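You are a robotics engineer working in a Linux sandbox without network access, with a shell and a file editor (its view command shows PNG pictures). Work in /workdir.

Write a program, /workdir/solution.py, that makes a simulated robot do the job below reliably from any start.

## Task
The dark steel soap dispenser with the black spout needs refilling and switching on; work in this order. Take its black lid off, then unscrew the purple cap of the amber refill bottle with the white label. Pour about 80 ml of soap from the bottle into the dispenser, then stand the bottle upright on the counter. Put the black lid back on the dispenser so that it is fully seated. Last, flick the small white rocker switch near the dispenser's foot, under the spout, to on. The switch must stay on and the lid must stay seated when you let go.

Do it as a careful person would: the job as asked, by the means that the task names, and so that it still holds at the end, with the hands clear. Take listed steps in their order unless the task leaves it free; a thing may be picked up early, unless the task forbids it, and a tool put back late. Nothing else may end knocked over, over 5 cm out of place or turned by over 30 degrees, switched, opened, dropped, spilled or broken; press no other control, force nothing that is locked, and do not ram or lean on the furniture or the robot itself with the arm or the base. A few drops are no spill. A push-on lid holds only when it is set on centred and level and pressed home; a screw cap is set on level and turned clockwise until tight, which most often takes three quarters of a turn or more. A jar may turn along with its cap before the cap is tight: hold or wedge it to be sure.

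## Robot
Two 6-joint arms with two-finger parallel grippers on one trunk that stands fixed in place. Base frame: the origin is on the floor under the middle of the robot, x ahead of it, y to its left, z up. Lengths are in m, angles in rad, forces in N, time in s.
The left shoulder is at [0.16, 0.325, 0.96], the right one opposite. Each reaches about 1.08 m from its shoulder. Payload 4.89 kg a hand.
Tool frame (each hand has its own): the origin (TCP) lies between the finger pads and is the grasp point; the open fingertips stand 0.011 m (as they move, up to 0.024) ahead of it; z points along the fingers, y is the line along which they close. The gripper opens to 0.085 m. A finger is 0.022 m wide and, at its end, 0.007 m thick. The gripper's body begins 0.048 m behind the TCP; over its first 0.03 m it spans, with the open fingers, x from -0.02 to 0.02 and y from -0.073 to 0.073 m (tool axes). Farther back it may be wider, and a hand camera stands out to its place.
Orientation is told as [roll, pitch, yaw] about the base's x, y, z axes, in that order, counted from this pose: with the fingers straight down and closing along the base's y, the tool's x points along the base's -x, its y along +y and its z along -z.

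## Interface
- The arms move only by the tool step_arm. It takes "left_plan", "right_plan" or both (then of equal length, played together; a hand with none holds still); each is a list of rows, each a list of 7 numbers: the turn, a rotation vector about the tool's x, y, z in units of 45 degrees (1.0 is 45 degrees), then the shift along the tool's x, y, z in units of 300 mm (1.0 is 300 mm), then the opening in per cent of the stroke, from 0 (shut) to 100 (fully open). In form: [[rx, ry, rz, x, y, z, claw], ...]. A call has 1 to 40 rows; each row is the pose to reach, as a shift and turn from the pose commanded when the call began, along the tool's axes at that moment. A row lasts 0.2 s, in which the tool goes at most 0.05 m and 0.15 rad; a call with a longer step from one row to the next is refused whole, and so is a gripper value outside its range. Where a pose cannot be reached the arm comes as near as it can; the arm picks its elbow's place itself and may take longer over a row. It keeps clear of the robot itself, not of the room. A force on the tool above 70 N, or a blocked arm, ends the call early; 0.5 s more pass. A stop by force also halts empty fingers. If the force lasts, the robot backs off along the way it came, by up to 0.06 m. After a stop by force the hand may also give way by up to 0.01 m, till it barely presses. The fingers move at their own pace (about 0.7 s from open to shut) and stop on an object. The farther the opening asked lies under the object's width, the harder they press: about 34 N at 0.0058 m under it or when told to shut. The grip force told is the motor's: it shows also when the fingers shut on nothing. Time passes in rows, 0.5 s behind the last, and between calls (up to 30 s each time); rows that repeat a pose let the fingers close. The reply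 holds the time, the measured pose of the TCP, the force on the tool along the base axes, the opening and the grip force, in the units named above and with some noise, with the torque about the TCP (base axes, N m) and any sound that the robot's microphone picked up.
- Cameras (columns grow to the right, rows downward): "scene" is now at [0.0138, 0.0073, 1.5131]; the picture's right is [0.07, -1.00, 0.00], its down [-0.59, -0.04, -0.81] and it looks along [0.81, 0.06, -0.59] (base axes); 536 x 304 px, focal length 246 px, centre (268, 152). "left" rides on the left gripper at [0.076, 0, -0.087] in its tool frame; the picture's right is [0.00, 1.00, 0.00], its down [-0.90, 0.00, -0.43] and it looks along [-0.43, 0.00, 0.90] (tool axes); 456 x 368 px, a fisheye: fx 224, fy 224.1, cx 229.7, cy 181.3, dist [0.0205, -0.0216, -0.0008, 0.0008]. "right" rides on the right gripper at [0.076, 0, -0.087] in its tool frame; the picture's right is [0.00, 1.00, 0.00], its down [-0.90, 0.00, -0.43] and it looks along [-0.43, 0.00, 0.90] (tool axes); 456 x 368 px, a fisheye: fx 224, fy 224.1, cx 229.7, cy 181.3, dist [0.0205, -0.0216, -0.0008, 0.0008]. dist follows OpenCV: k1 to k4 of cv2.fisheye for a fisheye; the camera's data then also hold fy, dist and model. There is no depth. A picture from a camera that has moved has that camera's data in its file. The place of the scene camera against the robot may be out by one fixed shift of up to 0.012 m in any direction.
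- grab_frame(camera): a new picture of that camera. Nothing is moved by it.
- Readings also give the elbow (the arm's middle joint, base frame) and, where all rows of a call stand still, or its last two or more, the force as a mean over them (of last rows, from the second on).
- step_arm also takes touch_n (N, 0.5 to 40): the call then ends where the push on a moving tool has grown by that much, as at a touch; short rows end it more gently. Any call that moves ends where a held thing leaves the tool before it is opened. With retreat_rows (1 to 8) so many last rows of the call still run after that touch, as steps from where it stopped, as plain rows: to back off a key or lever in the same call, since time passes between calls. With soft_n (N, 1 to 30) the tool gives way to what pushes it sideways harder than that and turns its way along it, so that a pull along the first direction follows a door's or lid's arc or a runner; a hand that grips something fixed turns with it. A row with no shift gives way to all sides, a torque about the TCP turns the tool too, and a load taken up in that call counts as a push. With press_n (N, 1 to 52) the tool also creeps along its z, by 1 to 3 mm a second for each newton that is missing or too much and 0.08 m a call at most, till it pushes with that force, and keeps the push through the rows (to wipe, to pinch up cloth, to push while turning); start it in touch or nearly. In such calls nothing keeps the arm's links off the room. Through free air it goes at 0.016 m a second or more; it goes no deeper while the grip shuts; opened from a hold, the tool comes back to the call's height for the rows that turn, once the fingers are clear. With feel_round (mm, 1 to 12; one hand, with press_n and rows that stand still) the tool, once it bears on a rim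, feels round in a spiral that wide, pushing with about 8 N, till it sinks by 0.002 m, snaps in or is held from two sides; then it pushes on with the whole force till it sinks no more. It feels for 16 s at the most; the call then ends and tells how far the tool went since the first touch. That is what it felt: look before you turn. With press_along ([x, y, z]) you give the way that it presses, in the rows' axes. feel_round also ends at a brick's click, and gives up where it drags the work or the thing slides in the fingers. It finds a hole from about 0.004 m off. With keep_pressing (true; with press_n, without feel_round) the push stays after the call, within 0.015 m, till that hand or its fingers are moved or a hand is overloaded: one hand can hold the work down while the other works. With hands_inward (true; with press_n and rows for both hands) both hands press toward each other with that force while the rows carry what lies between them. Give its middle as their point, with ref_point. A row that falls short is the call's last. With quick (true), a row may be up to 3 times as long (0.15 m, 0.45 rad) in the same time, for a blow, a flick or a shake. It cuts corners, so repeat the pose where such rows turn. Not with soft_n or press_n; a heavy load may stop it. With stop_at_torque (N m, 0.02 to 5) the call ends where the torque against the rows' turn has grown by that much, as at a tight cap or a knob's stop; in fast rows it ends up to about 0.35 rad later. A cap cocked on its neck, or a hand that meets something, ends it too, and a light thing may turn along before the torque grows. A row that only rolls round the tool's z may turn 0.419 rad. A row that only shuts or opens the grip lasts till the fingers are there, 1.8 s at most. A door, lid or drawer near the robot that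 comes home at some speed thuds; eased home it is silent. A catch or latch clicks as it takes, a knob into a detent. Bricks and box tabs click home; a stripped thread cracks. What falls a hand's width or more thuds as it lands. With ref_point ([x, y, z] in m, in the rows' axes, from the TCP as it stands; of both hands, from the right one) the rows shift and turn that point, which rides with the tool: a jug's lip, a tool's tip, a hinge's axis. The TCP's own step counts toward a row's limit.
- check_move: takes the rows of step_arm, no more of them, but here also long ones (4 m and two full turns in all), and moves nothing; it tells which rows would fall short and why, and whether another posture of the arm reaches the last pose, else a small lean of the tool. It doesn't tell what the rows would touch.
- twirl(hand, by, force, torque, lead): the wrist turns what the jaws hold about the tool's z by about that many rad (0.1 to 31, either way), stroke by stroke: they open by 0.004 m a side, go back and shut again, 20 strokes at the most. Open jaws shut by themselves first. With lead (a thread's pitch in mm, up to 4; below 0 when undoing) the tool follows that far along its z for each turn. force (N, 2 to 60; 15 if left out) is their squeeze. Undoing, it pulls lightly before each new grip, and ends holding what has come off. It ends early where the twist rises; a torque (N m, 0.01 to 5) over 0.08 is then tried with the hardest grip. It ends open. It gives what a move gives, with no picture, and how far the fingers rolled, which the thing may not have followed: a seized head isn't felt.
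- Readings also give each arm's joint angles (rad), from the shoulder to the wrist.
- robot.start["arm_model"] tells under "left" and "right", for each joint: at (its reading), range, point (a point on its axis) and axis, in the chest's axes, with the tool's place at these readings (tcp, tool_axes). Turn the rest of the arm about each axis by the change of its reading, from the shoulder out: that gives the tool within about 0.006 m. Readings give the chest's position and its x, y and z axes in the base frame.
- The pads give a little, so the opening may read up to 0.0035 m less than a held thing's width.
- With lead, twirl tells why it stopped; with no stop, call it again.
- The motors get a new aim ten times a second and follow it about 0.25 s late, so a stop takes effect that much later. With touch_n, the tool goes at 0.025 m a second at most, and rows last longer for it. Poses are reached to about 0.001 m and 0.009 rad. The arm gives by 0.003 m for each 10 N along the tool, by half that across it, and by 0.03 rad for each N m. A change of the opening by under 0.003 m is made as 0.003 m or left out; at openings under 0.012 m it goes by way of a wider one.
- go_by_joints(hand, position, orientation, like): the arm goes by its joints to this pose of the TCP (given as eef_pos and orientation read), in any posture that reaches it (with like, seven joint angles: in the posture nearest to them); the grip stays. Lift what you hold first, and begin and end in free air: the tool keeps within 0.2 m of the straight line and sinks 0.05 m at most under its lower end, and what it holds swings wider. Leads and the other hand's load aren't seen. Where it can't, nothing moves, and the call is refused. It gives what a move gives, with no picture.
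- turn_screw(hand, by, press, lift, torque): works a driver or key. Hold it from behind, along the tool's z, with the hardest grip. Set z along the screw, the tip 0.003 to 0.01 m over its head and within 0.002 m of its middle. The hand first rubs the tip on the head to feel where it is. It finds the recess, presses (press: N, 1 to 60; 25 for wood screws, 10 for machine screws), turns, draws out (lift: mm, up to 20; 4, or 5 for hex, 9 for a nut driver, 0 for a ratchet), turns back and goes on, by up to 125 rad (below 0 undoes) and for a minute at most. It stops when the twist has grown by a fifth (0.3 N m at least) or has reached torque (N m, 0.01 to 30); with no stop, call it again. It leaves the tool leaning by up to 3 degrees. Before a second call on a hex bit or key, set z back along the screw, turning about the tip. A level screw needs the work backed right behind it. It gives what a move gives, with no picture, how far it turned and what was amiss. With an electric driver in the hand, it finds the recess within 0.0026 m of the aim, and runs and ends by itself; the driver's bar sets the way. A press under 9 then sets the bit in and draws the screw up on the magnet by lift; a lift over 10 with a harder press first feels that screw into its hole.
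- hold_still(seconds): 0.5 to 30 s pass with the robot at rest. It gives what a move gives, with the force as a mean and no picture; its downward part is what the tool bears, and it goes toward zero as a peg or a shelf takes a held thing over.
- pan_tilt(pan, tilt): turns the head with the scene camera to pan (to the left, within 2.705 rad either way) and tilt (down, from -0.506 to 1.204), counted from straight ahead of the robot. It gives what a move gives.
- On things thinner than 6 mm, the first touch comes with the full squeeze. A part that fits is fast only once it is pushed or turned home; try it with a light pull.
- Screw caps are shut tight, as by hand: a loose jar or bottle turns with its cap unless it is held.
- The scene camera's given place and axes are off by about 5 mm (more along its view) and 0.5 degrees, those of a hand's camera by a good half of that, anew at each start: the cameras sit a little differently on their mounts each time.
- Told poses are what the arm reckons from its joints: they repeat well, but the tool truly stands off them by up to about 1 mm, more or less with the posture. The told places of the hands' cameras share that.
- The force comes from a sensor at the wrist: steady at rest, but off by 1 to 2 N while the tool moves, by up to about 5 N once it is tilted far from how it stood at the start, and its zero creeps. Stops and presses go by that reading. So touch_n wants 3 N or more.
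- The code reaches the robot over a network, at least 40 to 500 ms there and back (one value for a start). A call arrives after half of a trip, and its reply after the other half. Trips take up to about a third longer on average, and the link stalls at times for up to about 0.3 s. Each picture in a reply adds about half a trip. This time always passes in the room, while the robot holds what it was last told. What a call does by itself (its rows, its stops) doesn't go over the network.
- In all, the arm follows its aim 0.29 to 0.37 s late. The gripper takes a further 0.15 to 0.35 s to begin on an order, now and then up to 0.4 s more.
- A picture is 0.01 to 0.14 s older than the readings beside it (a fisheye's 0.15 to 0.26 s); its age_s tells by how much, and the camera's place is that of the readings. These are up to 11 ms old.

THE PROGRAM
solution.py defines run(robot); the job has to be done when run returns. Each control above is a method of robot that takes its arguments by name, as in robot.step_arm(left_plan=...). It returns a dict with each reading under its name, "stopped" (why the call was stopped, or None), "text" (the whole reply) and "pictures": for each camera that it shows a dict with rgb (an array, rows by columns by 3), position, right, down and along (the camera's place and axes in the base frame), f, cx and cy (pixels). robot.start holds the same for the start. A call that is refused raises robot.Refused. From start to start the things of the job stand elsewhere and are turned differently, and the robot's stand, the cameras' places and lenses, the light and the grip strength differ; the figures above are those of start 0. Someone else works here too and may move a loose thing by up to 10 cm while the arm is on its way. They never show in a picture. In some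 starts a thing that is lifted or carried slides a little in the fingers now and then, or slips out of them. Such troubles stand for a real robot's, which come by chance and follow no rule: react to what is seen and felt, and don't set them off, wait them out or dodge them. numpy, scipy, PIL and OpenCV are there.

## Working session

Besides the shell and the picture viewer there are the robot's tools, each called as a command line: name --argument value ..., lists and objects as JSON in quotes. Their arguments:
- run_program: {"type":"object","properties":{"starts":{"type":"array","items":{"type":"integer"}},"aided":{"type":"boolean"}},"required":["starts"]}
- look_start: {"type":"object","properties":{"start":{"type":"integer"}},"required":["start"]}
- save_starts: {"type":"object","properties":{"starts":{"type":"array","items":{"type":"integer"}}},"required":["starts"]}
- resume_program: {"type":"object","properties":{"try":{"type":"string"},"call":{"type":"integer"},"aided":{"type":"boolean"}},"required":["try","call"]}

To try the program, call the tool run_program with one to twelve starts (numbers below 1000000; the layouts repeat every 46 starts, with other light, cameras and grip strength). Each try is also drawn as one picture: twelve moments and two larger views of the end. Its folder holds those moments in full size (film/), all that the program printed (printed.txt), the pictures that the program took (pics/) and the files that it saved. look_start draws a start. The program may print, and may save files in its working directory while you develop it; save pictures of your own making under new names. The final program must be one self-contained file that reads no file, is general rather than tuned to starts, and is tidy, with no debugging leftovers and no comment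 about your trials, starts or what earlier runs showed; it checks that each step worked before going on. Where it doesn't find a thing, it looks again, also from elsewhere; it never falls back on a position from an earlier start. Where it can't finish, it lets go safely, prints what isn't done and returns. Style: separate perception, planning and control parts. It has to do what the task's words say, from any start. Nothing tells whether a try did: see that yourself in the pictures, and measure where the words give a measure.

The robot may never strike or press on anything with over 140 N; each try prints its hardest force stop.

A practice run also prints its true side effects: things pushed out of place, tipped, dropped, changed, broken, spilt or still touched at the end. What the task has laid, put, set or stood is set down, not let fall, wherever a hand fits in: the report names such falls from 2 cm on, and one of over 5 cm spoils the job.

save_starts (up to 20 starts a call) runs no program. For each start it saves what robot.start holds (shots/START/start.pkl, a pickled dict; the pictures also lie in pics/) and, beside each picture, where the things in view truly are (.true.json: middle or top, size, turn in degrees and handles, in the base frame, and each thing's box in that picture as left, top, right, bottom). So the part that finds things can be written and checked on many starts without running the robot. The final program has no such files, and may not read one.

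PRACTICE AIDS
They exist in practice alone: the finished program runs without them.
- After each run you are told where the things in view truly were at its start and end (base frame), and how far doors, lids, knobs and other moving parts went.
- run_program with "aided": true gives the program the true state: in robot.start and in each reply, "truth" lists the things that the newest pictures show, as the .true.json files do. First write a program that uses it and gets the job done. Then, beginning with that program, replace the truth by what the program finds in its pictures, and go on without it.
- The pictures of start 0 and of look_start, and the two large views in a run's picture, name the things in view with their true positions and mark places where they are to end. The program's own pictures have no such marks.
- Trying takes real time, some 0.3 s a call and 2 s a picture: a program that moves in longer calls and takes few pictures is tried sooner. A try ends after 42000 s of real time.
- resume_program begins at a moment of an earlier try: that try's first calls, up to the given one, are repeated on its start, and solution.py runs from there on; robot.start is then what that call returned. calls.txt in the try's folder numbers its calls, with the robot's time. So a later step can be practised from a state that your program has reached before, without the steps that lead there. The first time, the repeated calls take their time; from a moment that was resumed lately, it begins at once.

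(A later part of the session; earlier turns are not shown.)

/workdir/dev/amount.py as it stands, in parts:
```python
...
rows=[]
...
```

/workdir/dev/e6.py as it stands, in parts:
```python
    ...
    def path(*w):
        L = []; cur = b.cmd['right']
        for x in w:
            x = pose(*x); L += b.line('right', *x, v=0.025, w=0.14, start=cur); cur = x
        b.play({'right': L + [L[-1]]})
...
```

run_program --starts '[46024,92025,138026,184027,230028]'

```text
start 46024: the program ran to its end; ended at 426 s after 215 calls; force stops 0; side effects: none; picture: runs/057_start46024/film.png
truly, at the start (base frame, m): sensor soap dispenser middle [0.846, 0.196, 0.961], turned -34.0 degrees; soap refill bottle middle [0.838, -0.293, 0.974], turned -23.0 degrees
truly, at the end (base frame, m): sensor soap dispenser middle [0.847, 0.192, 0.961], turned -33.0 degrees; soap refill bottle middle [0.836, -0.291, 0.974], turned -23.0 degrees; counter top [1.03, -0.33, 0.875], turned 180.0 degrees; dispenser lid middle [0.868, 0.224, 1.032], turned -33.0 degrees; water jug middle [0.832, 0.478, 0.945], turned 20.0 degrees; bottle cap middle [0.748, 0.188, 0.883], turned -21.0 degrees
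truly, parts that move: care chest top drawer slides from 0 (shut) to 360 (open) mm: 0 at the start, 0 to 0 on the way, 0 at the end; hair dryer switch slides from 0 (shut) to 22 (open) mm: 0 at the start, 0 to 0 on the way, 0 at the end; care chest middle drawer slides from 0 (shut) to 360 (open) mm: 0 at the start, 0 to 0 on the way, 0 at the end; flosser dial turns from 0 (shut) to 160 (open) degrees: 0 at the start, 0 to 0 on the way, 0 at the end; dispenser switch turns from -9 (shut) to 9 (open) degrees: -9 at the start, -9 to 9 on the way, 9 at the end; roller switch turns from -9 (shut) to 9 (open) degrees: -9 at the start, -9 to -9 on the way, -9 at the end; jet button slides from 0 (shut) to 3 (open) mm: -0 at the start, -0 to -0 on the way, -0 at the end; makeup chest top drawer slides from 0 (shut) to 360 (open) mm: 0 at the start, 0 to 0 on the way, 0 at the end

start 92025: the program ran to its end; ended at 425 s after 214 calls; force stops 0; side effects: none; picture: runs/057_start92025/film.png
truly, at the start (base frame, m): sensor soap dispenser middle [0.962, 0.261, 0.961], turned 40.0 degrees; soap refill bottle middle [0.928, -0.247, 0.974], turned 153.0 degrees; counter top [1.08, -0.33, 0.875], turned 180.0 degrees
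truly, at the end (base frame, m): sensor soap dispenser middle [0.961, 0.263, 0.961], turned 39.0 degrees; soap refill bottle middle [0.928, -0.249, 0.974], turned 149.0 degrees; counter top [1.08, -0.33, 0.875], turned 180.0 degrees; dispenser lid middle [0.937, 0.292, 1.032], turned 39.0 degrees; water jug middle [0.882, 0.478, 0.945], turned 20.0 degrees
truly, parts that move: care chest top drawer slides from 0 (shut) to 360 (open) mm: 0 at the start, 0 to 0 on the way, 0 at the end; jet button slides from 0 (shut) to 3 (open) mm: -0 at the start, -0 to -0 on the way, -0 at the end; flosser dial turns from 0 (shut) to 160 (open) degrees: 0 at the start, 0 to 0 on the way, 0 at the end; hair dryer switch slides from 0 (shut) to 22 (open) mm: 0 at the start, 0 to 0 on the way, 0 at the end; care chest middle drawer slides from 0 (shut) to 360 (open) mm: 0 at the start, 0 to 0 on the way, 0 at the end; dispenser switch turns from -9 (shut) to 9 (open) degrees: -9 at the start, -9 to 9 on the way, 9 at the end; makeup chest top drawer slides from 0 (shut) to 360 (open) mm: 0 at the start, 0 to 0 on the way, 0 at the end; makeup chest middle drawer slides from 0 (shut) to 360 (open) mm: 0 at the start, 0 to 0 on the way, 0 at the end

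start 138026: the program ran to its end; ended at 456 s after 219 calls; force stops 0; side effects: none; picture: runs/057_start138026/film.png
truly, at the start (base frame, m): sensor soap dispenser middle [0.834, 0.085, 0.961], turned 155.0 degrees; soap refill bottle middle [0.894, -0.357, 0.974], turned 76.0 degrees; counter top [1.08, -0.38, 0.875], turned 180.0 degrees
truly, at the end (base frame, m): sensor soap dispenser middle [0.836, 0.081, 0.961], turned 155.0 degrees; soap refill bottle middle [0.972, -0.338, 0.974], turned 70.0 degrees; counter top [1.08, -0.38, 0.875], turned 180.0 degrees; bottle cap middle [0.743, 0.345, 0.883], turned 34.0 degrees; dispenser lid middle [0.82, 0.048, 1.032], turned 153.0 degrees; water jug middle [0.882, 0.428, 0.945], turned 20.0 degrees
truly, parts that move: care chest top drawer slides from 0 (shut) to 360 (open) mm: 0 at the start, 0 to 0 on the way, 0 at the end; care chest middle drawer slides from 0 (shut) to 360 (open) mm: 0 at the start, 0 to 0 on the way, 0 at the end; roller switch turns from -9 (shut) to 9 (open) degrees: -9 at the start, -9 to -9 on the way, -9 at the end; makeup chest top drawer slides from 0 (shut) to 360 (open) mm: 0 at the start, 0 to 0 on the way, 0 at the end; makeup chest middle drawer slides from 0 (shut) to 360 (open) mm: 0 at the start, 0 to 0 on the way, 0 at the end; cleaner button slides from 0 (shut) to 3 (open) mm: -0 at the start, -0 to -0 on the way, -0 at the end; flosser dial turns from 0 (shut) to 160 (open) degrees: 0 at the start, 0 to 0 on the way, 0 at the end; roller set lid turns from 0 (shut) to 100 (open) degrees: -0 at the start, -0 to -0 on the way, -0 at the end

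start 184027: the program ran to its end; ended at 370 s after 193 calls; force stops 0; side effects: none; picture: runs/057_start184027/film.png
truly, at the start (base frame, m): sensor soap dispenser middle [0.722, 0.146, 0.961], turned 92.0 degrees; soap refill bottle middle [0.66, -0.249, 0.974], turned 112.0 degrees; counter top [0.98, -0.33, 0.875], turned -180.0 degrees; bottle cap middle [0.66, -0.249, 1.068], turned 112.0 degrees; dispenser lid middle [0.685, 0.145, 1.032], turned 92.0 degrees
truly, at the end (base frame, m): sensor soap dispenser middle [0.723, 0.145, 0.961], turned 92.0 degrees; soap refill bottle middle [0.662, -0.47, 0.974], turned 97.0 degrees; counter top [0.98, -0.33, 0.875], turned -180.0 degrees; dispenser lid middle [0.685, 0.144, 1.032], turned 91.0 degrees; water jug middle [0.782, 0.478, 0.945], turned 20.0 degrees
truly, parts that move: care chest top drawer slides from 0 (shut) to 360 (open) mm: 0 at the start, 0 to 0 on the way, 0 at the end; care chest middle drawer slides from 0 (shut) to 360 (open) mm: 0 at the start, 0 to 0 on the way, 0 at the end; jet button slides from 0 (shut) to 3 (open) mm: -0 at the start, -0 to -0 on the way, -0 at the end; makeup chest top drawer slides from 0 (shut) to 360 (open) mm: 0 at the start, 0 to 0 on the way, 0 at the end; makeup chest middle drawer slides from 0 (shut) to 360 (open) mm: 0 at the start, 0 to 0 on the way, 0 at the end; dispenser switch turns from -9 (shut) to 9 (open) degrees: -9 at the start, -9 to 9 on the way, 9 at the end; roller switch turns from -9 (shut) to 9 (open) degrees: -9 at the start, -9 to -9 on the way, -9 at the end; hair dryer switch slides from 0 (shut) to 22 (open) mm: 0 at the start, 0 to 0 on the way, 0 at the end

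start 230028: the program ran to its end; ended at 352 s after 172 calls; force stops 0; side effects: none; picture: runs/057_start230028/film.png
truly, at the start (base frame, m): sensor soap dispenser middle [0.763, 0.112, 0.961], turned -121.0 degrees; soap refill bottle middle [0.752, -0.231, 0.974], turned 143.0 degrees; counter top [1.03, -0.33, 0.875], turned -180.0 degrees; dispenser lid middle [0.796, 0.092, 1.032], turned -121.0 degrees
truly, at the end (base frame, m): sensor soap dispenser middle [0.765, 0.111, 0.961], turned -120.0 degrees; soap refill bottle middle [0.75, -0.23, 0.974], turned 143.0 degrees; counter top [1.03, -0.33, 0.875], turned -180.0 degrees; dispenser lid middle [0.797, 0.092, 1.032], turned -122.0 degrees; water jug middle [0.832, 0.478, 0.945], turned 20.0 degrees
truly, parts that move: care chest top drawer slides from 0 (shut) to 360 (open) mm: 0 at the start, 0 to 0 on the way, 0 at the end; dispenser switch turns from -9 (shut) to 9 (open) degrees: -9 at the start, -9 to 9 on the way, 9 at the end; care chest middle drawer slides from 0 (shut) to 360 (open) mm: 0 at the start, 0 to 0 on the way, 0 at the end; roller switch turns from -9 (shut) to 9 (open) degrees: -9 at the start, -9 to -9 on the way, -9 at the end; flosser dial turns from 0 (shut) to 160 (open) degrees: 0 at the start, 0 to 0 on the way, 0 at the end; makeup chest top drawer slides from 0 (shut) to 360 (open) mm: 0 at the start, 0 to 0 on the way, 0 at the end; makeup chest middle drawer slides from 0 (shut) to 360 (open) mm: 0 at the start, 0 to 0 on the way, 0 at the end; cleaner button slides from 0 (shut) to 3 (open) mm: -0 at the start, -0 to -0 on the way, -0 at the end
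```

```bash
cd /workdir/dev; cmp /workdir/solution.py solution_v3.py && echo same; cat > last.py <<'E'
import glob,sys,numpy as np,cv2,os
from PIL import Image
tiles=[]
for run in sys.argv[1:]:
  for d in sorted(glob.glob(f'/workdir/runs/{run}_*')):
    f=sorted(glob.glob(d+'/pics/*_right.png'),key=lambda f:int(os.path.basename(f).split('_')[0]))[-1]
    im=np.array(Image.open(f).convert('RGB'))[130:310,138:318]
    im=cv2.resize((255*(im/255.)**0.7).astype(np.uint8),(300,300),interpolation=cv2.INTER_CUBIC)
    tiles.append(cv2.putText(im,d.split('/')[-1][9:],(2,16),0,0.55,(255,255,0),1)); print(d,repr(open(d+'/printed.txt').read()[:200]))
n=5; tiles+=[tiles[0]*0]*(-len(tiles)%n)
Image.fromarray(np.vstack([np.hstack(tiles[i:i+n]) for i in range(0,len(tiles),n)])).save('/workdir/dev/sw.png')
E
python3 last.py 057
```

```text
same
/workdir/runs/057_start138026 ''
/workdir/runs/057_start184027 ''
/workdir/runs/057_start230028 ''
/workdir/runs/057_start46024 ''
/workdir/runs/057_start92025 ''
```

View /workdir/dev/sw.png

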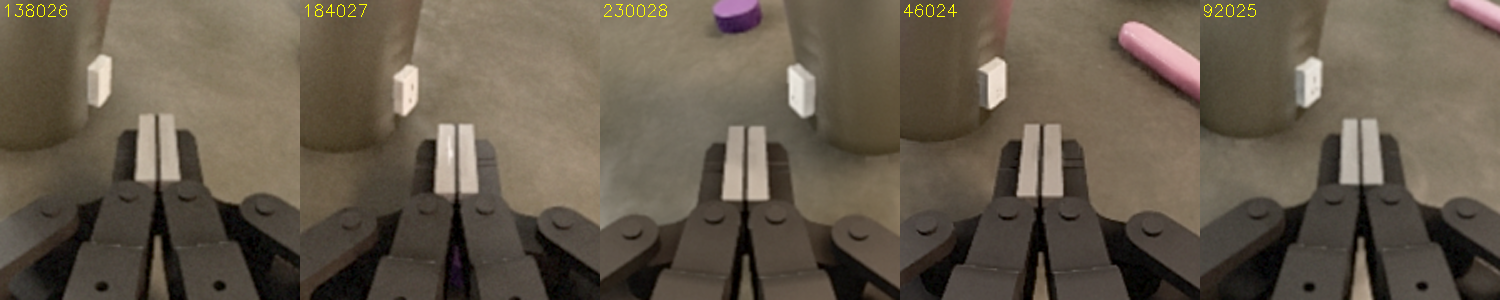

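View /workdir/runs/057_start138026/film.png

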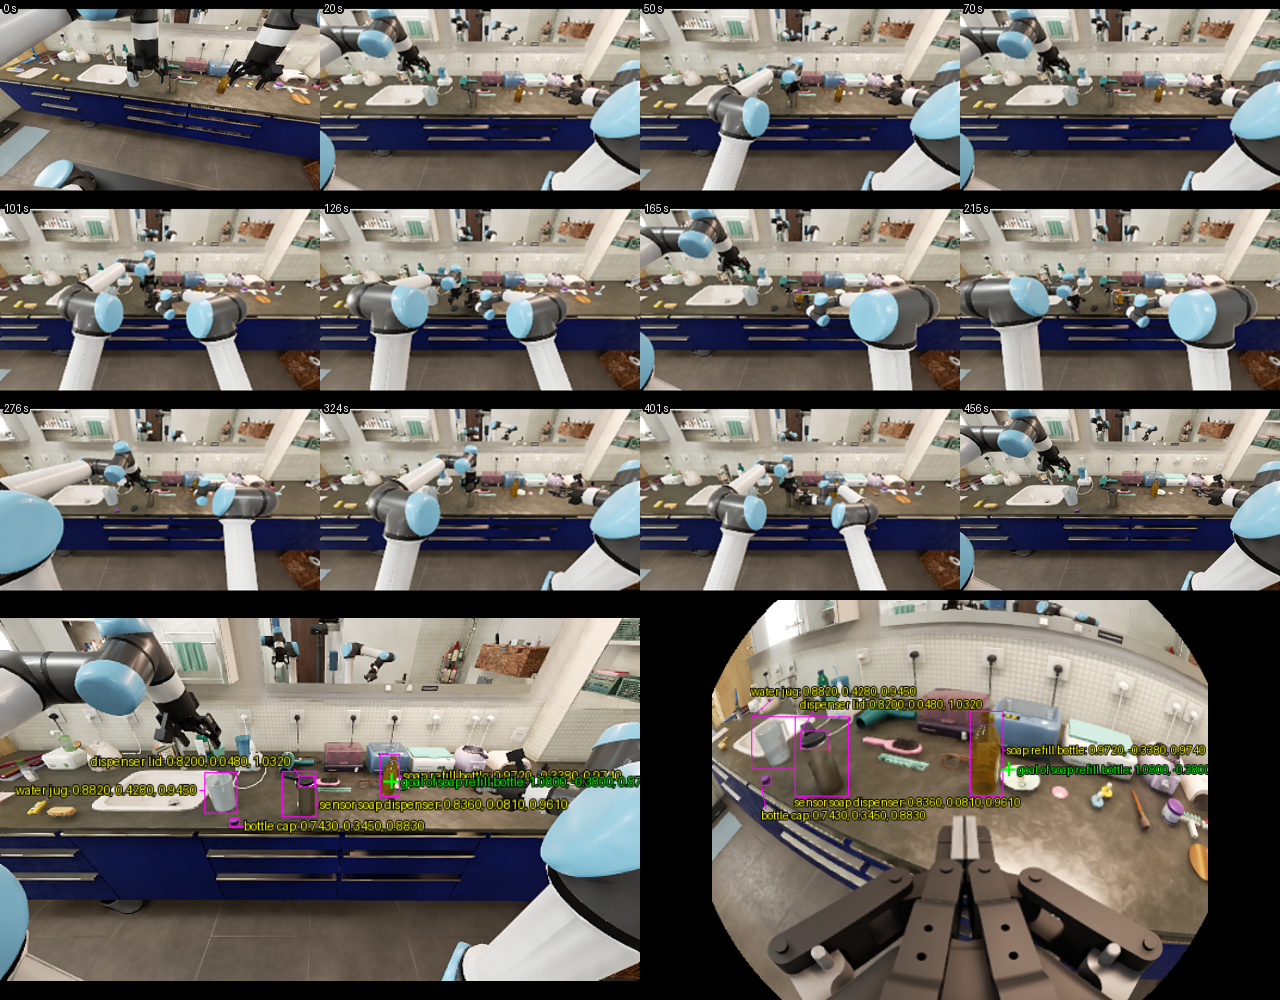

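run_program --starts '[276029,322030,368032,414033,460034]'

```text
start 276029: the program ran to its end; ended at 413 s after 204 calls; force stops 0; side effects: none; picture: runs/058_start276029/film.png
truly, at the start (base frame, m): sensor soap dispenser middle [0.791, 0.109, 0.961], turned 37.0 degrees; soap refill bottle middle [0.746, -0.193, 0.974], turned -141.0 degrees; counter top [1.03, -0.33, 0.875], turned 180.0 degrees; dispenser lid middle [0.768, 0.139, 1.032], turned 37.0 degrees; bottle cap middle [0.746, -0.193, 1.068], turned -141.0 degrees
truly, at the end (base frame, m): sensor soap dispenser middle [0.79, 0.11, 0.961], turned 36.0 degrees; soap refill bottle middle [0.866, -0.193, 0.974], turned -146.0 degrees; counter top [1.03, -0.33, 0.875], turned 180.0 degrees; dispenser lid middle [0.768, 0.141, 1.032], turned 34.0 degrees; bottle cap middle [0.697, 0.401, 0.883], turned 165.0 degrees; water jug middle [0.832, 0.478, 0.945], turned 20.0 degrees
truly, parts that move: care chest top drawer slides from 0 (shut) to 360 (open) mm: 0 at the start, 0 to 0 on the way, 0 at the end; care chest middle drawer slides from 0 (shut) to 360 (open) mm: 0 at the start, 0 to 0 on the way, 0 at the end; hair dryer switch slides from 0 (shut) to 22 (open) mm: 0 at the start, 0 to 0 on the way, 0 at the end; flosser dial turns from 0 (shut) to 160 (open) degrees: 0 at the start, 0 to 0 on the way, 0 at the end; jet button slides from 0 (shut) to 3 (open) mm: -0 at the start, -0 to -0 on the way, -0 at the end; makeup chest top drawer slides from 0 (shut) to 360 (open) mm: 0 at the start, 0 to 0 on the way, 0 at the end; makeup chest middle drawer slides from 0 (shut) to 360 (open) mm: 0 at the start, 0 to 0 on the way, 0 at the end; dispenser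 switch turns from -9 (shut) to 9 (open) degrees: -9 at the start, -9 to 9 on the way, 9 at the end

start 322030: the program ran to its end; ended at 402 s after 176 calls; force stops 0; side effects: none; picture: runs/058_start322030/film.png
truly, at the start (base frame, m): sensor soap dispenser middle [0.824, 0.122, 0.961], turned -158.0 degrees; soap refill bottle middle [0.809, -0.06, 0.974], turned 160.0 degrees; counter top [1.03, -0.38, 0.875], turned -180.0 degrees; dispenser lid middle [0.838, 0.087, 1.032], turned -158.0 degrees; bottle cap middle [0.809, -0.06, 1.068], turned 160.0 degrees
truly, at the end (base frame, m): sensor soap dispenser middle [0.826, 0.12, 0.961], turned -160.0 degrees; soap refill bottle middle [0.81, -0.099, 0.974], turned 158.0 degrees; counter top [1.03, -0.38, 0.875], turned -180.0 degrees; dispenser lid middle [0.839, 0.085, 1.032], turned -160.0 degrees; water jug middle [0.832, 0.428, 0.945], turned 20.0 degrees; bottle cap middle [0.734, 0.122, 0.883], turned 58.0 degrees
truly, parts that move: care chest top drawer slides from 0 (shut) to 360 (open) mm: 0 at the start, 0 to 0 on the way, 0 at the end; care chest middle drawer slides from 0 (shut) to 360 (open) mm: 0 at the start, 0 to 0 on the way, 0 at the end; dispenser switch turns from -9 (shut) to 9 (open) degrees: -9 at the start, -9 to 9 on the way, 9 at the end; flosser dial turns from 0 (shut) to 160 (open) degrees: 0 at the start, 0 to 0 on the way, 0 at the end; hair dryer switch slides from 0 (shut) to 22 (open) mm: 0 at the start, 0 to 0 on the way, 0 at the end; makeup chest top drawer slides from 0 (shut) to 360 (open) mm: 0 at the start, 0 to 0 on the way, 0 at the end; roller switch turns from -9 (shut) to 9 (open) degrees: -9 at the start, -9 to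 -9 on the way, -9 at the end; makeup chest middle drawer slides from 0 (shut) to 360 (open) mm: 0 at the start, 0 to 0 on the way, 0 at the end

start 368032: the program ran to its end; ended at 369 s after 199 calls; force stops 0; side effects: none; picture: runs/058_start368032/film.png
truly, at the start (base frame, m): sensor soap dispenser middle [0.737, 0.165, 0.961], turned -62.0 degrees; soap refill bottle middle [0.651, -0.078, 0.974], turned 15.0 degrees; counter top [0.98, -0.38, 0.875], turned -180.0 degrees; bottle cap middle [0.651, -0.078, 1.068], turned 15.0 degrees; dispenser lid middle [0.771, 0.182, 1.032], turned -62.0 degrees
truly, at the end (base frame, m): sensor soap dispenser middle [0.739, 0.166, 0.961], turned -61.0 degrees; soap refill bottle middle [0.752, -0.42, 0.974], turned -15.0 degrees; counter top [0.98, -0.38, 0.875], turned -180.0 degrees; dispenser switch middle [0.734, 0.163, 0.905], turned to 9.0 degrees (shut -9.0, open 9.0); dispenser lid middle [0.772, 0.184, 1.032], turned -63.0 degrees; water jug middle [0.782, 0.428, 0.945], turned 20.0 degrees; bottle cap middle [0.664, 0.504, 0.883], turned -49.0 degrees; silver ring middle [0.916, -0.428, 0.882], turned 180.0 degrees
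truly, parts that move: dispenser switch turns from -9 (shut) to 9 (open) degrees: -9 at the start, -9 to 9 on the way, 9 at the end; makeup chest top drawer slides from 0 (shut) to 360 (open) mm: 0 at the start, 0 to 0 on the way, 0 at the end; care chest top drawer slides from 0 (shut) to 360 (open) mm: 0 at the start, 0 to 0 on the way, 0 at the end; roller switch turns from -9 (shut) to 9 (open) degrees: -9 at the start, -9 to -9 on the way, -9 at the end; roller set lid turns from 0 (shut) to 100 (open) degrees: -0 at the start, -0 to -0 on the way, -0 at the end; care chest middle drawer slides from 0 (shut) to 360 (open) mm: 0 at the start, 0 to 0 on the way, 0 at the end; flosser dial turns from 0 (shut) to 160 (open) degrees: 0 at the start, 0 to 0 on the way, 0 at the end; hair dryer switch slides from 0 (shut) to 22 (open) mm: 0 at the start, 0 to 0 on the way, 0 at the end

start 414033: the program ran to its end; ended at 467 s after 252 calls; force stops 0; side effects: none; picture: runs/058_start414033/film.png
truly, at the start (base frame, m): sensor soap dispenser middle [0.806, 0.183, 0.961], turned -111.0 degrees; soap refill bottle middle [0.865, -0.225, 0.974], turned -68.0 degrees; counter top [1.03, -0.38, 0.875], turned 180.0 degrees
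truly, at the end (base frame, m): sensor soap dispenser middle [0.81, 0.182, 0.961], turned -112.0 degrees; soap refill bottle middle [0.868, -0.224, 0.974], turned 179.0 degrees; counter top [1.03, -0.38, 0.875], turned 180.0 degrees; dispenser lid middle [0.845, 0.168, 1.032], turned -115.0 degrees; water jug middle [0.832, 0.428, 0.945], turned 20.0 degrees; bottle cap middle [0.7, 0.495, 0.883], turned 86.0 degrees
truly, parts that move: care chest top drawer slides from 0 (shut) to 360 (open) mm: 0 at the start, 0 to 0 on the way, 0 at the end; care chest middle drawer slides from 0 (shut) to 360 (open) mm: 0 at the start, 0 to 0 on the way, 0 at the end; dispenser switch turns from -9 (shut) to 9 (open) degrees: -9 at the start, -9 to 9 on the way, 9 at the end; hair dryer switch slides from 0 (shut) to 22 (open) mm: 0 at the start, 0 to 0 on the way, 0 at the end; flosser dial turns from 0 (shut) to 160 (open) degrees: 0 at the start, 0 to 0 on the way, 0 at the end; jet button slides from 0 (shut) to 3 (open) mm: -0 at the start, -0 to -0 on the way, -0 at the end; makeup chest top drawer slides from 0 (shut) to 360 (open) mm: 0 at the start, 0 to 0 on the way, 0 at the end; makeup chest middle drawer slides from 0 (shut) to 360 (open) mm: 0 at the start, 0 to 0 on the way, 0 at the end

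start 460034: the program ran to its end; ended at 370 s after 198 calls; force stops 0; side effects: none; picture: runs/058_start460034/film.png
truly, at the start (base frame, m): sensor soap dispenser middle [0.737, 0.155, 0.961], turned -128.0 degrees; soap refill bottle middle [0.688, 0.002, 0.974], turned 178.0 degrees; counter top [1.03, -0.33, 0.875], turned 180.0 degrees; bottle cap middle [0.688, 0.002, 1.068], turned 178.0 degrees; dispenser lid middle [0.766, 0.132, 1.032], turned -128.0 degrees
truly, at the end (base frame, m): sensor soap dispenser middle [0.738, 0.154, 0.961], turned -128.0 degrees; soap refill bottle middle [0.729, -0.057, 0.974], turned 172.0 degrees; counter top [1.03, -0.33, 0.875], turned 180.0 degrees; dispenser lid middle [0.768, 0.131, 1.032], turned -126.0 degrees; water jug middle [0.832, 0.478, 0.945], turned 20.0 degrees; bottle cap middle [0.812, 0.221, 0.883], turned -116.0 degrees
truly, parts that move: makeup chest top drawer slides from 0 (shut) to 360 (open) mm: 0 at the start, 0 to 0 on the way, 0 at the end; care chest top drawer slides from 0 (shut) to 360 (open) mm: 0 at the start, 0 to 0 on the way, 0 at the end; dispenser switch turns from -9 (shut) to 9 (open) degrees: -9 at the start, -9 to 9 on the way, 9 at the end; roller switch turns from -9 (shut) to 9 (open) degrees: -9 at the start, -9 to -9 on the way, -9 at the end; care chest middle drawer slides from 0 (shut) to 360 (open) mm: 0 at the start, 0 to 0 on the way, 0 at the end; hair dryer switch slides from 0 (shut) to 22 (open) mm: 0 at the start, 0 to 0 on the way, 0 at the end; flosser dial turns from 0 (shut) to 160 (open) degrees: 0 at the start, 0 to 0 on the way, 0 at the end; roller set lid turns from 0 (shut) to 100 (open) degrees: -0 at the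 start, -0 to -0 on the way, -0 at the end
```

```bash
cd /workdir/dev; python3 last.py 058; cat amount.py; cat parts/f_soap.py
```

```text
/workdir/runs/058_start276029 ''
/workdir/runs/058_start322030 ''
/workdir/runs/058_start368032 ''
/workdir/runs/058_start414033 ''
/workdir/runs/058_start460034 ''
import sys, json, glob, os
sys.path.insert(0, '/workdir')
import numpy as np, cv2
from PIL import Image
import solution as S
T = {'044_start87':((.931,-.155),(.91,-.135)),'044_start90':((.7,-.078),(.88,.002)),'044_start82':((.809,-.343),(.808,-.343)),
'044_start100':((.801,-.17),(.82,-.172)),'044_start111':((.772,-.054),(.771,-.455)),'045_start89':((.827,-.343),(.907,-.281)),
'045_start123':((.774,-.301),(.773,-.303)),'045_start134':((.718,-.166),(.717,-.168)),'045_start147':((.722,-.293),(.723,-.294)),
'045_start158':((.736,-.174),(.735,-.474)),'045_start175':((.765,-.033),(.883,.146))}
CAM = np.column_stack([[0,1,0],[-np.cos(S.CAMERA_TILT),0,-np.sin(S.CAMERA_TILT)],[-np.sin(S.CAMERA_TILT),0,np.cos(S.CAMERA_TILT)]])
rows=[]
for run,(a,b) in T.items():
    d='/workdir/runs/'+run
    calls=[l.split() for l in open(d+'/calls.txt')]
    holds=[int(c[0]) for c in calls if c[-1]=='hold_still']
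    res={}
    tiles=[]
    for phase,xy,shape in (('before',a,S.CAPPED_BOTTLE),('after',b,S.OPEN_BOTTLE)):
        sight=[]
        for f in sorted(glob.glob(d+'/pics/*_right.json')+glob.glob(d+'/pics/*_left.json')):
            n=int(os.path.basename(f)[:3])
            if (phase=='before')!=(n<holds[0]) or (phase=='after' and n<holds[-1]): continue
            p=json.load(open(f)); eye=np.array(p['position']); tgt=eye+0.26*np.array(p['along']); xy=tgt[:2]
            if abs(tgt[2]-0.925)>0.012 or abs(p['along'][2]+np.cos(np.radians(58)))>0.02: continue
            p['rgb']=np.array(Image.open(f[:-4]+'png').convert('RGB'))
            ax=np.column_stack([p['right'],p['down'],p['along']])@CAM.T
            tool=S.Pose(eye-ax@S.CAMERA_AT,ax)
            v=S.View(p,tool,0.085); v=S.View(p,tool,0.085,S.measure_mount(v))
            m=S.fit_outline(shape,[v],S.Pose(np.array([*xy,0.875])),S.standing_spread(.006,.003,S.FIXED),S.WIDE_FIT)
            if m.score>0.36 and S.shows_inside(v,m.pose): sight.append((v,m.pose))
        if sight:
            sight=sight[-3:]; lev,lead=S.measure_level(sight,0.11 if phase=='before' else 0.036)
            res[phase]=(lev,lead,len(sight))
            v,pose=sight[-1]; c=v.project(pose.at+[0,0,0.06]).astype(int)
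            im=cv2.resize(v.rgb[max(c[1]-65,0):c[1]+65,c[0]-45:c[0]+45],(180,260),interpolation=cv2.INTER_CUBIC)
            aside=S.unit(np.cross(pose.at-v.eye,S.UP))
            for s in (-1,1):
                q=(v.project(pose.at+[0,0,lev]+s*aside*0.038)-[c[0]-45,max(c[1]-65,0)])*2
                cv2.circle(im,tuple(q.astype(int).tolist()),2,(255,0,0),-1)
            cv2.putText(im,run[9:]+' '+phase,(2,14),0,0.5,(255,255,0),1)
            tiles.append(im)
        else: tiles.append(np.zeros((260,180,3),np.uint8))
    rows.append(np.hstack(tiles))
    ml=(res['before'][0]-S.BOTTLE_FLOOR)*S.ML_PER_METRE if 'before' in res else None
    print(run,'pours',len(holds)//2,{k:(round(v[0]*1000,1),round(v[1],1),v[2]) for k,v in res.items()},'ml',ml and round(ml,1))
rows.append(np.zeros_like(rows[0]))
Image.fromarray(np.vstack([np.hstack(rows[i:i+4]) for i in (0,4,8)])).save('/workdir/dev/amounts.png')


def wall_pixels(view, bottle, angles, heights):
    """Where the bottle's wall lies in a view; the angles count from the side that is turned to the eye."""
    angles = azimuth_of(bottle.local(view.eye)) + angles
    wall = np.broadcast_arrays(0.0315 * np.cos(angles), 0.0315 * np.sin(angles), heights[:, None])
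    return view.project(bottle.point(np.stack(wall, axis=-1)))


def is_glass(view, pixels):
    return sample(view.tint(RED, BLUE), pixels) > 0.17


def shows_inside(view, bottle):
    """Whether the label leaves enough of the near wall free to see the soap."""
    pixels = wall_pixels(view, bottle, np.arcsin(np.linspace(-0.85, 0.85, 30)), np.linspace(0.035, 0.09, 8))
    return is_glass(view, pixels).mean() > 0.45


def measure_level(sightings, highest):
    """Height of the soap over the bottle's foot, and its lead in evidence over any other height, from
    (view, bottle pose) pairs. Under the level the far wall looks darker and the near wall redder."""
    heights = np.arange(0.0, highest + 0.005, 0.00025)
    evidence = np.zeros(len(heights))
    for view, bottle in sightings:
        for angles, mix in ((np.linspace(110, 250, 40), [0.5, 0.5, 0.0]), (np.linspace(-50, 50, 20), [-1.5, 1.5, 0.0])):
            pixels = wall_pixels(view, bottle, deg(angles), heights)
            tone = np.log(sample(view.colour, pixels) + 10) @ np.array(mix)
            step = np.min([np.roll(tone, -span, axis=0) - np.roll(tone, span, axis=0) for span in (5, 12, 24)], axis=0)
            off_label = ndimage.minimum_filter(is_glass(view, pixels), (25, 3))
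            evidence += (np.clip(step, -0.25, 0.25) * off_label).sum(axis=1)
    evidence[:12] = evidence[-12:] = 0
    best = evidence.argmax()
    near = slice(max(best - 8, 0), best + 9)
    weights = np.maximum(evidence[near] - 0.6 * evidence[best], 1e-9)
    rival = evidence[np.abs(heights - heights[best]) > 0.004].max()
    return float(np.average(heights[near], weights=weights)), float(evidence[best] - rival)
```

View /workdir/dev/sw.png

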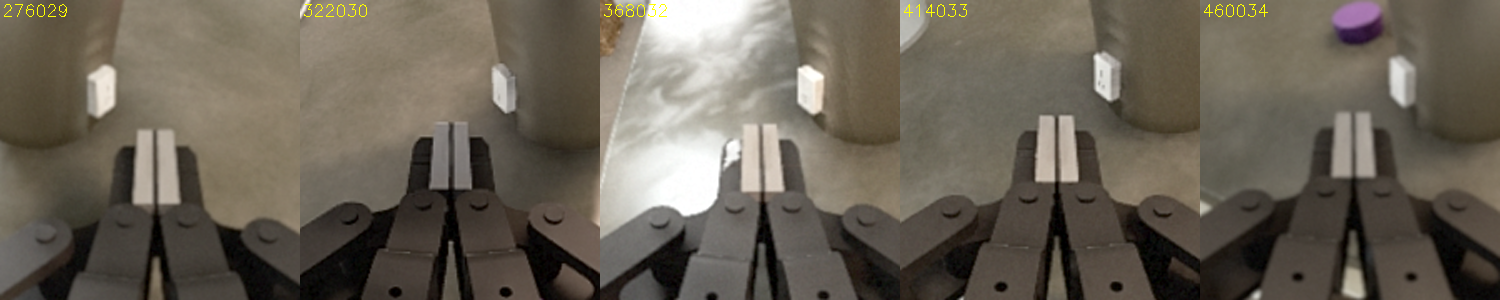

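```bash
cd /workdir/dev; python3 - <<'E'
s=open('amount.py').read()
i=s.index("T = {"); j=s.index("CAM =")
s=s[:i]+"T={os.path.basename(d):(None,None) for r in sys.argv[1:] for d in sorted(glob.glob(f'/workdir/runs/{r}_*'))}\n"+s[j:]
s=s.replace("rows.append(np.zeros_like(rows[0]))\n","rows+=[np.zeros_like(rows[0])]*(-len(rows)%4)\n").replace("for i in (0,4,8)","for i in range(0,len(rows),4)")
open('amount2.py','w').write(s)
E
python3 amount2.py 057 058
```

```text
057_start138026 pours 1 {'before': (32.8, 13.2, 2), 'after': (1.0, 0.0, 3)} ml 81.7
057_start184027 pours 1 {'before': (32.8, 12.9, 2), 'after': (13.7, 1.3, 3)} ml 81.9
057_start230028 pours 1 {'before': (32.8, 11.2, 2), 'after': (13.6, 1.5, 3)} ml 81.7
057_start46024 pours 1 {'before': (32.0, 5.1, 2), 'after': (13.6, 1.4, 3)} ml 79.2
057_start92025 pours 1 {'before': (32.6, 12.4, 2), 'after': (14.3, 0.7, 3)} ml 81.1
058_start276029 pours 1 {'before': (33.0, 3.7, 1), 'after': (13.0, 0.5, 2)} ml 82.3
058_start322030 pours 1 {'before': (33.3, 12.5, 2), 'after': (14.6, 1.3, 3)} ml 83.3
058_start368032 pours 1 {'before': (32.8, 8.2, 2), 'after': (12.9, 0.5, 3)} ml 81.7
058_start414033 pours 1 {'before': (33.2, 17.2, 3), 'after': (14.5, 1.2, 3)} ml 82.9
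058_start460034 pours 1 {'before': (32.5, 9.6, 2), 'after': (14.8, 0.9, 3)} ml 80.8
```

View /workdir/dev/amounts.png

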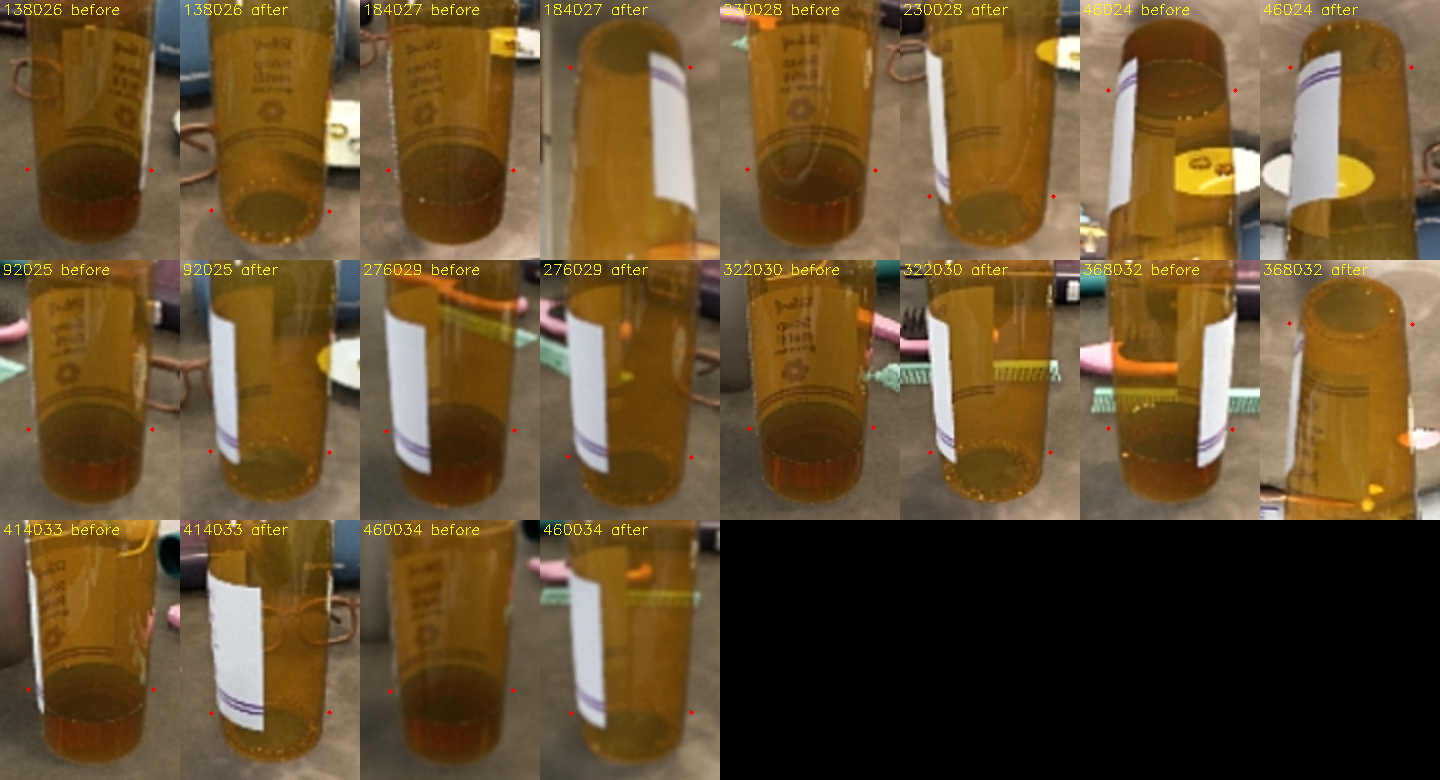

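run_program --starts '[506035,552038,598039,644040,690045]'

```text
start 506035: the program ran to its end; ended at 339 s after 179 calls; force stops 0; side effects: none; picture: runs/059_start506035/film.png
truly, at the start (base frame, m): sensor soap dispenser middle [0.735, 0.156, 0.961], turned -154.0 degrees; soap refill bottle middle [0.766, -0.067, 0.974], turned 179.0 degrees; counter top [0.98, -0.38, 0.875], turned -180.0 degrees
truly, at the end (base frame, m): sensor soap dispenser middle [0.736, 0.155, 0.961], turned -153.0 degrees; soap refill bottle middle [0.766, -0.066, 0.974], turned 179.0 degrees; counter top [0.98, -0.38, 0.875], turned -180.0 degrees; dispenser lid middle [0.753, 0.122, 1.032], turned -153.0 degrees; water jug middle [0.782, 0.428, 0.945], turned 20.0 degrees
truly, parts that move: care chest top drawer slides from 0 (shut) to 360 (open) mm: 0 at the start, 0 to 0 on the way, 0 at the end; care chest middle drawer slides from 0 (shut) to 360 (open) mm: 0 at the start, 0 to 0 on the way, 0 at the end; hair dryer switch slides from 0 (shut) to 22 (open) mm: 0 at the start, 0 to 0 on the way, 0 at the end; flosser dial turns from 0 (shut) to 160 (open) degrees: 0 at the start, 0 to 0 on the way, 0 at the end; jet button slides from 0 (shut) to 3 (open) mm: -0 at the start, -0 to -0 on the way, -0 at the end; dispenser switch turns from -9 (shut) to 9 (open) degrees: -9 at the start, -9 to 9 on the way, 9 at the end; makeup chest top drawer slides from 0 (shut) to 360 (open) mm: 0 at the start, 0 to 0 on the way, 0 at the end; roller switch turns from -9 (shut) to 9 (open) degrees: -9 at the start, -9 to -9 on the way, -9 at the end

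start 552038: the program ran to its end; ended at 339 s after 182 calls; force stops 0; side effects: none; picture: runs/059_start552038/film.png
truly, at the start (base frame, m): sensor soap dispenser middle [0.799, 0.168, 0.961], turned -22.0 degrees; soap refill bottle middle [0.757, -0.02, 0.974], turned 78.0 degrees; counter top [1.08, -0.33, 0.875], turned -180.0 degrees
truly, at the end (base frame, m): sensor soap dispenser middle [0.8, 0.171, 0.961], turned -23.0 degrees; soap refill bottle middle [0.776, -0.021, 0.974], turned 74.0 degrees; counter top [1.08, -0.33, 0.875], turned -180.0 degrees; dispenser lid middle [0.815, 0.205, 1.032], turned -19.0 degrees; water jug middle [0.882, 0.478, 0.945], turned 20.0 degrees
truly, parts that move: care chest top drawer slides from 0 (shut) to 360 (open) mm: 0 at the start, 0 to 0 on the way, 0 at the end; dispenser switch turns from -9 (shut) to 9 (open) degrees: -9 at the start, -9 to 9 on the way, 9 at the end; care chest middle drawer slides from 0 (shut) to 360 (open) mm: 0 at the start, 0 to 0 on the way, 0 at the end; flosser dial turns from 0 (shut) to 160 (open) degrees: 0 at the start, 0 to 0 on the way, 0 at the end; hair dryer switch slides from 0 (shut) to 22 (open) mm: 0 at the start, 0 to 0 on the way, 0 at the end; makeup chest top drawer slides from 0 (shut) to 360 (open) mm: 0 at the start, 0 to 0 on the way, 0 at the end; roller switch turns from -9 (shut) to 9 (open) degrees: -9 at the start, -9 to -9 on the way, -9 at the end; basin plug slides from 0 (shut) to 14 (open) mm: 14 at the start, 14 to 14 on the way, 14 at the end

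start 598039: the program ran to its end; ended at 407 s after 223 calls; force stops 0; side effects: none; picture: runs/059_start598039/film.png
truly, at the start (base frame, m): sensor soap dispenser middle [0.808, 0.126, 0.961], turned -103.0 degrees; soap refill bottle middle [0.714, -0.236, 0.974], turned -40.0 degrees; counter top [1.03, -0.33, 0.875], turned -180.0 degrees
truly, at the end (base frame, m): sensor soap dispenser middle [0.814, 0.126, 0.961], turned -102.0 degrees; soap refill bottle middle [0.813, -0.234, 0.974], turned -38.0 degrees; counter top [1.03, -0.33, 0.875], turned -180.0 degrees; dispenser lid middle [0.85, 0.118, 1.032], turned -104.0 degrees; bottle cap middle [0.73, 0.38, 0.883], turned -89.0 degrees; water jug middle [0.832, 0.478, 0.945], turned 20.0 degrees
truly, parts that move: makeup chest top drawer slides from 0 (shut) to 360 (open) mm: 0 at the start, 0 to 0 on the way, 0 at the end; makeup chest middle drawer slides from 0 (shut) to 360 (open) mm: 0 at the start, 0 to 0 on the way, 0 at the end; dispenser switch turns from -9 (shut) to 9 (open) degrees: -9 at the start, -9 to 9 on the way, 9 at the end; care chest top drawer slides from 0 (shut) to 360 (open) mm: 0 at the start, 0 to 0 on the way, 0 at the end; care chest middle drawer slides from 0 (shut) to 360 (open) mm: 0 at the start, 0 to 0 on the way, 0 at the end; roller switch turns from -9 (shut) to 9 (open) degrees: -9 at the start, -9 to -9 on the way, -9 at the end; flosser dial turns from 0 (shut) to 160 (open) degrees: 0 at the start, 0 to 0 on the way, 0 at the end; jet button slides from 0 (shut) to 3 (open) mm: -0 at the start, -0 to -0 on the way, -0 at the end

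start 644040: the program ran to its end; ended at 517 s after 229 calls; force stops 0; side effects: none; picture: runs/059_start644040/film.png
truly, at the start (base frame, m): sensor soap dispenser middle [0.798, 0.26, 0.961], turned -2.0 degrees; soap refill bottle middle [0.723, -0.01, 0.974], turned -163.0 degrees; counter top [0.98, -0.33, 0.875], turned 180.0 degrees; dispenser lid middle [0.799, 0.298, 1.032], turned -2.0 degrees; bottle cap middle [0.723, -0.01, 1.068], turned -163.0 degrees
truly, at the end (base frame, m): sensor soap dispenser middle [0.796, 0.26, 0.961], turned -4.0 degrees; soap refill bottle middle [0.803, 0.029, 0.974], turned -163.0 degrees; counter top [0.98, -0.33, 0.875], turned 180.0 degrees; dispenser lid middle [0.798, 0.297, 1.032], turned -7.0 degrees; water jug middle [0.782, 0.478, 0.945], turned 20.0 degrees; bottle cap middle [0.699, 0.218, 0.883], turned 91.0 degrees
truly, parts that move: dispenser switch turns from -9 (shut) to 9 (open) degrees: -9 at the start, -9 to 9 on the way, 9 at the end; makeup chest top drawer slides from 0 (shut) to 360 (open) mm: 0 at the start, 0 to 0 on the way, 0 at the end; care chest top drawer slides from 0 (shut) to 360 (open) mm: 0 at the start, 0 to 0 on the way, 0 at the end; roller switch turns from -9 (shut) to 9 (open) degrees: -9 at the start, -9 to -9 on the way, -9 at the end; care chest middle drawer slides from 0 (shut) to 360 (open) mm: 0 at the start, 0 to 0 on the way, 0 at the end; flosser dial turns from 0 (shut) to 160 (open) degrees: 0 at the start, 0 to 0 on the way, 0 at the end; hair dryer switch slides from 0 (shut) to 22 (open) mm: 0 at the start, 0 to 0 on the way, 0 at the end; jet button slides from 0 (shut) to 3 (open) mm: -0 at the start, -0 to -0 on the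 way, -0 at the end

start 690045: the program ran to its end; ended at 449 s after 215 calls; force stops 0; side effects: none; picture: runs/059_start690045/film.png
truly, at the start (base frame, m): sensor soap dispenser middle [0.875, 0.208, 0.961], turned -148.0 degrees; soap refill bottle middle [0.813, 0.022, 0.974], turned 95.0 degrees; counter top [1.08, -0.33, 0.875], turned -180.0 degrees
truly, at the end (base frame, m): sensor soap dispenser middle [0.874, 0.208, 0.961], turned -147.0 degrees; soap refill bottle middle [0.812, -0.019, 0.974], turned 93.0 degrees; counter top [1.08, -0.33, 0.875], turned -180.0 degrees; dispenser lid middle [0.894, 0.177, 1.032], turned -149.0 degrees; bottle cap middle [0.747, 0.445, 0.883], turned -12.0 degrees; water jug middle [0.882, 0.478, 0.945], turned 20.0 degrees
truly, parts that move: care chest top drawer slides from 0 (shut) to 360 (open) mm: 0 at the start, 0 to 0 on the way, 0 at the end; jet button slides from 0 (shut) to 3 (open) mm: -0 at the start, -0 to -0 on the way, -0 at the end; flosser dial turns from 0 (shut) to 160 (open) degrees: 0 at the start, 0 to 0 on the way, 0 at the end; hair dryer switch slides from 0 (shut) to 22 (open) mm: 0 at the start, 0 to 0 on the way, 0 at the end; care chest middle drawer slides from 0 (shut) to 360 (open) mm: 0 at the start, 0 to 0 on the way, 0 at the end; dispenser switch turns from -9 (shut) to 9 (open) degrees: -9 at the start, -9 to 9 on the way, 9 at the end; makeup chest top drawer slides from 0 (shut) to 360 (open) mm: 0 at the start, 0 to 0 on the way, 0 at the end; roller switch turns from -9 (shut) to 9 (open) degrees: -9 at the start, -9 to -9 on the way, -9 at the end
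```

```bash
cd /workdir/dev; python3 amount2.py 059; python3 last.py 059; python3 - <<'E'
from PIL import Image
a,b=Image.open('/workdir/dev/amounts.png'),Image.open('/workdir/dev/sw.png')
c=Image.new('RGB',(max(a.width,b.width),a.height+b.height)); c.paste(a,(0,0)); c.paste(b,(0,a.height)); c.save('/workdir/dev/both.png')
E
cmp /workdir/solution.py solution_v3.py && echo "final == tested build"; awk 'length>120' /workdir/solution.py | wc -l; grep -nE "truth|pickle|open\(|print\(|TODO|debug|trial|earlier run" /workdir/solution.py; python3 -m pyflakes /workdir/solution.py 2>&1 | head; grep -n "#" /workdir/solution.py | grep -v "=====" | cut -c1-170
```

```text
059_start506035 pours 1 {'before': (32.7, 12.2, 2), 'after': (13.3, 0.9, 3)} ml 81.4
059_start552038 pours 1 {'before': (33.2, 12.9, 2), 'after': (13.9, 0.9, 3)} ml 82.8
059_start598039 pours 1 {'before': (32.1, 6.5, 2), 'after': (13.9, 1.0, 3)} ml 79.7
059_start644040 pours 1 {'before': (33.1, 12.6, 2), 'after': (29.1, 0.1, 3)} ml 82.8
059_start690045 pours 1 {'before': (33.3, 14.1, 2), 'after': (15.7, 1.4, 3)} ml 83.2
/workdir/runs/059_start506035 ''
/workdir/runs/059_start552038 ''
/workdir/runs/059_start598039 ''
/workdir/runs/059_start644040 ''
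/workdir/runs/059_start690045 ''
final == tested build
0
2288:                print(f"Stopped: {trouble}. Not done: {'; '.join(step.__doc__ for step in pending)}.")
python3.13: No module named pyflakes
24:# Geometry
121:# Perception: shapes
223:# The dispenser's frame lies on the counter under the middle of its lid, with x along the spout.
226:LID_PROFILE = ((0.0, 0.0), (0.0005, 0.0115), (0.0025, 0.0138))  # (inset, height)
230:# The bottle's frame lies in the middle of its foot; its profile is given as (radius, height).
235:# How many millilitres stay in the bottle at a tilt, in degrees.
297:# Perception: pictures and outline fitting
300:VIVID = 2.5  # how much more a change of hue counts as an edge than one of brightness
424:    score: float  # share of the visible outline that lies on clear edges
425:    shown: float  # share of the outline that the pictures show
460:# Perception: finding the things
464:FIXED = 1e-5  # the spread of what may not move in a fit
465:WIDE_FIT = (9, 6, 4, 3, 2, 2)  # pixels that a rough guess is searched round, step by step
719:    CELL, LOW, TALL = 0.005, 0.045, 0.30  # thin clutter hardly shows, so none is taken for lower than LOW
737:        bare |= ndimage.binary_dilation(~inside, iterations=5)  # the edge itself gleams
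738:        bare |= (patch_sizes(~bare) < 180) & (from_feet < 0.14)  # shadow or glare
828:# Planning: the arms and what they may run into
834:MARGIN = 0.006  # the least clearance that a planned pose must have
951:# What each thing fills where it stands, as slabs: (x of the middle, half length, half width, rounding, bottom, top).
957:    "beam": [(0.092, 0.02, 0.01, 0.005, 0, RIM_HEIGHT)],  # where the live sensor would see a hand
961:# What it fills when carried, as balls in its own frame.
1008:    seat: Pose  # the thing's pose in the tool's frame
1018:    allowance: float = 0.0  # is added to every clearance
1019:    barred: tuple = ()  # grasps on the way to which a hand has met something
1112:# Planning: grasps, places and the paths of the single steps
1115:AMPLE = 0.015  # clearance beyond which one pose is as good as another
1116:PINCH = 0.004  # how much of the margin may be given up where there is no other way
1120:STEADYING_GRIP = (0.068, deg(8))  # height of the TCP over the counter, and dip of the tool
1124:OVERTURNING_LEANS = deg([-42, 72])  # of the tool, in taking an upturned lid up and in setting it down
1126:POKE_CORNER = np.array([0.010, 0.006, 0.022])  # in the tool's frame
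1475:# Control: robot calls
1478:GIVE = 0.0003  # metres that an arm yields for each newton
1497:        self.mounts = {hand: [] for hand in OTHER}  # every reading of each camera's offset
1567:# Control: keeping track of the things
1573:LOOKOUTS = [  # high over the counter, one round after another
1581:FOUND, CERTAIN = 0.36, 0.5  # outline scores
1592:        self.seen_in = {}  # the latest views of each thing since it last moved
1695:# Control: handling
1858:# The job
1862:CLEAR_LEVEL = 4.0  # lead of the best soap level over any other
1875:        self.home = self.left_at = None  # where the dispenser belongs, and where the robot last left it
1884:    # ---- finding and making room
1977:    # ---- opening
2041:    # ---- pouring
2138:    # ---- closing and switching on
2148:            scene.put("lid", scene.places["lid"].turned(UP * np.pi))  # the oval fits either way round
2222:            sounded = any(clicks) and len(clicks) > 1  # the gentlest push alone is no proof
```

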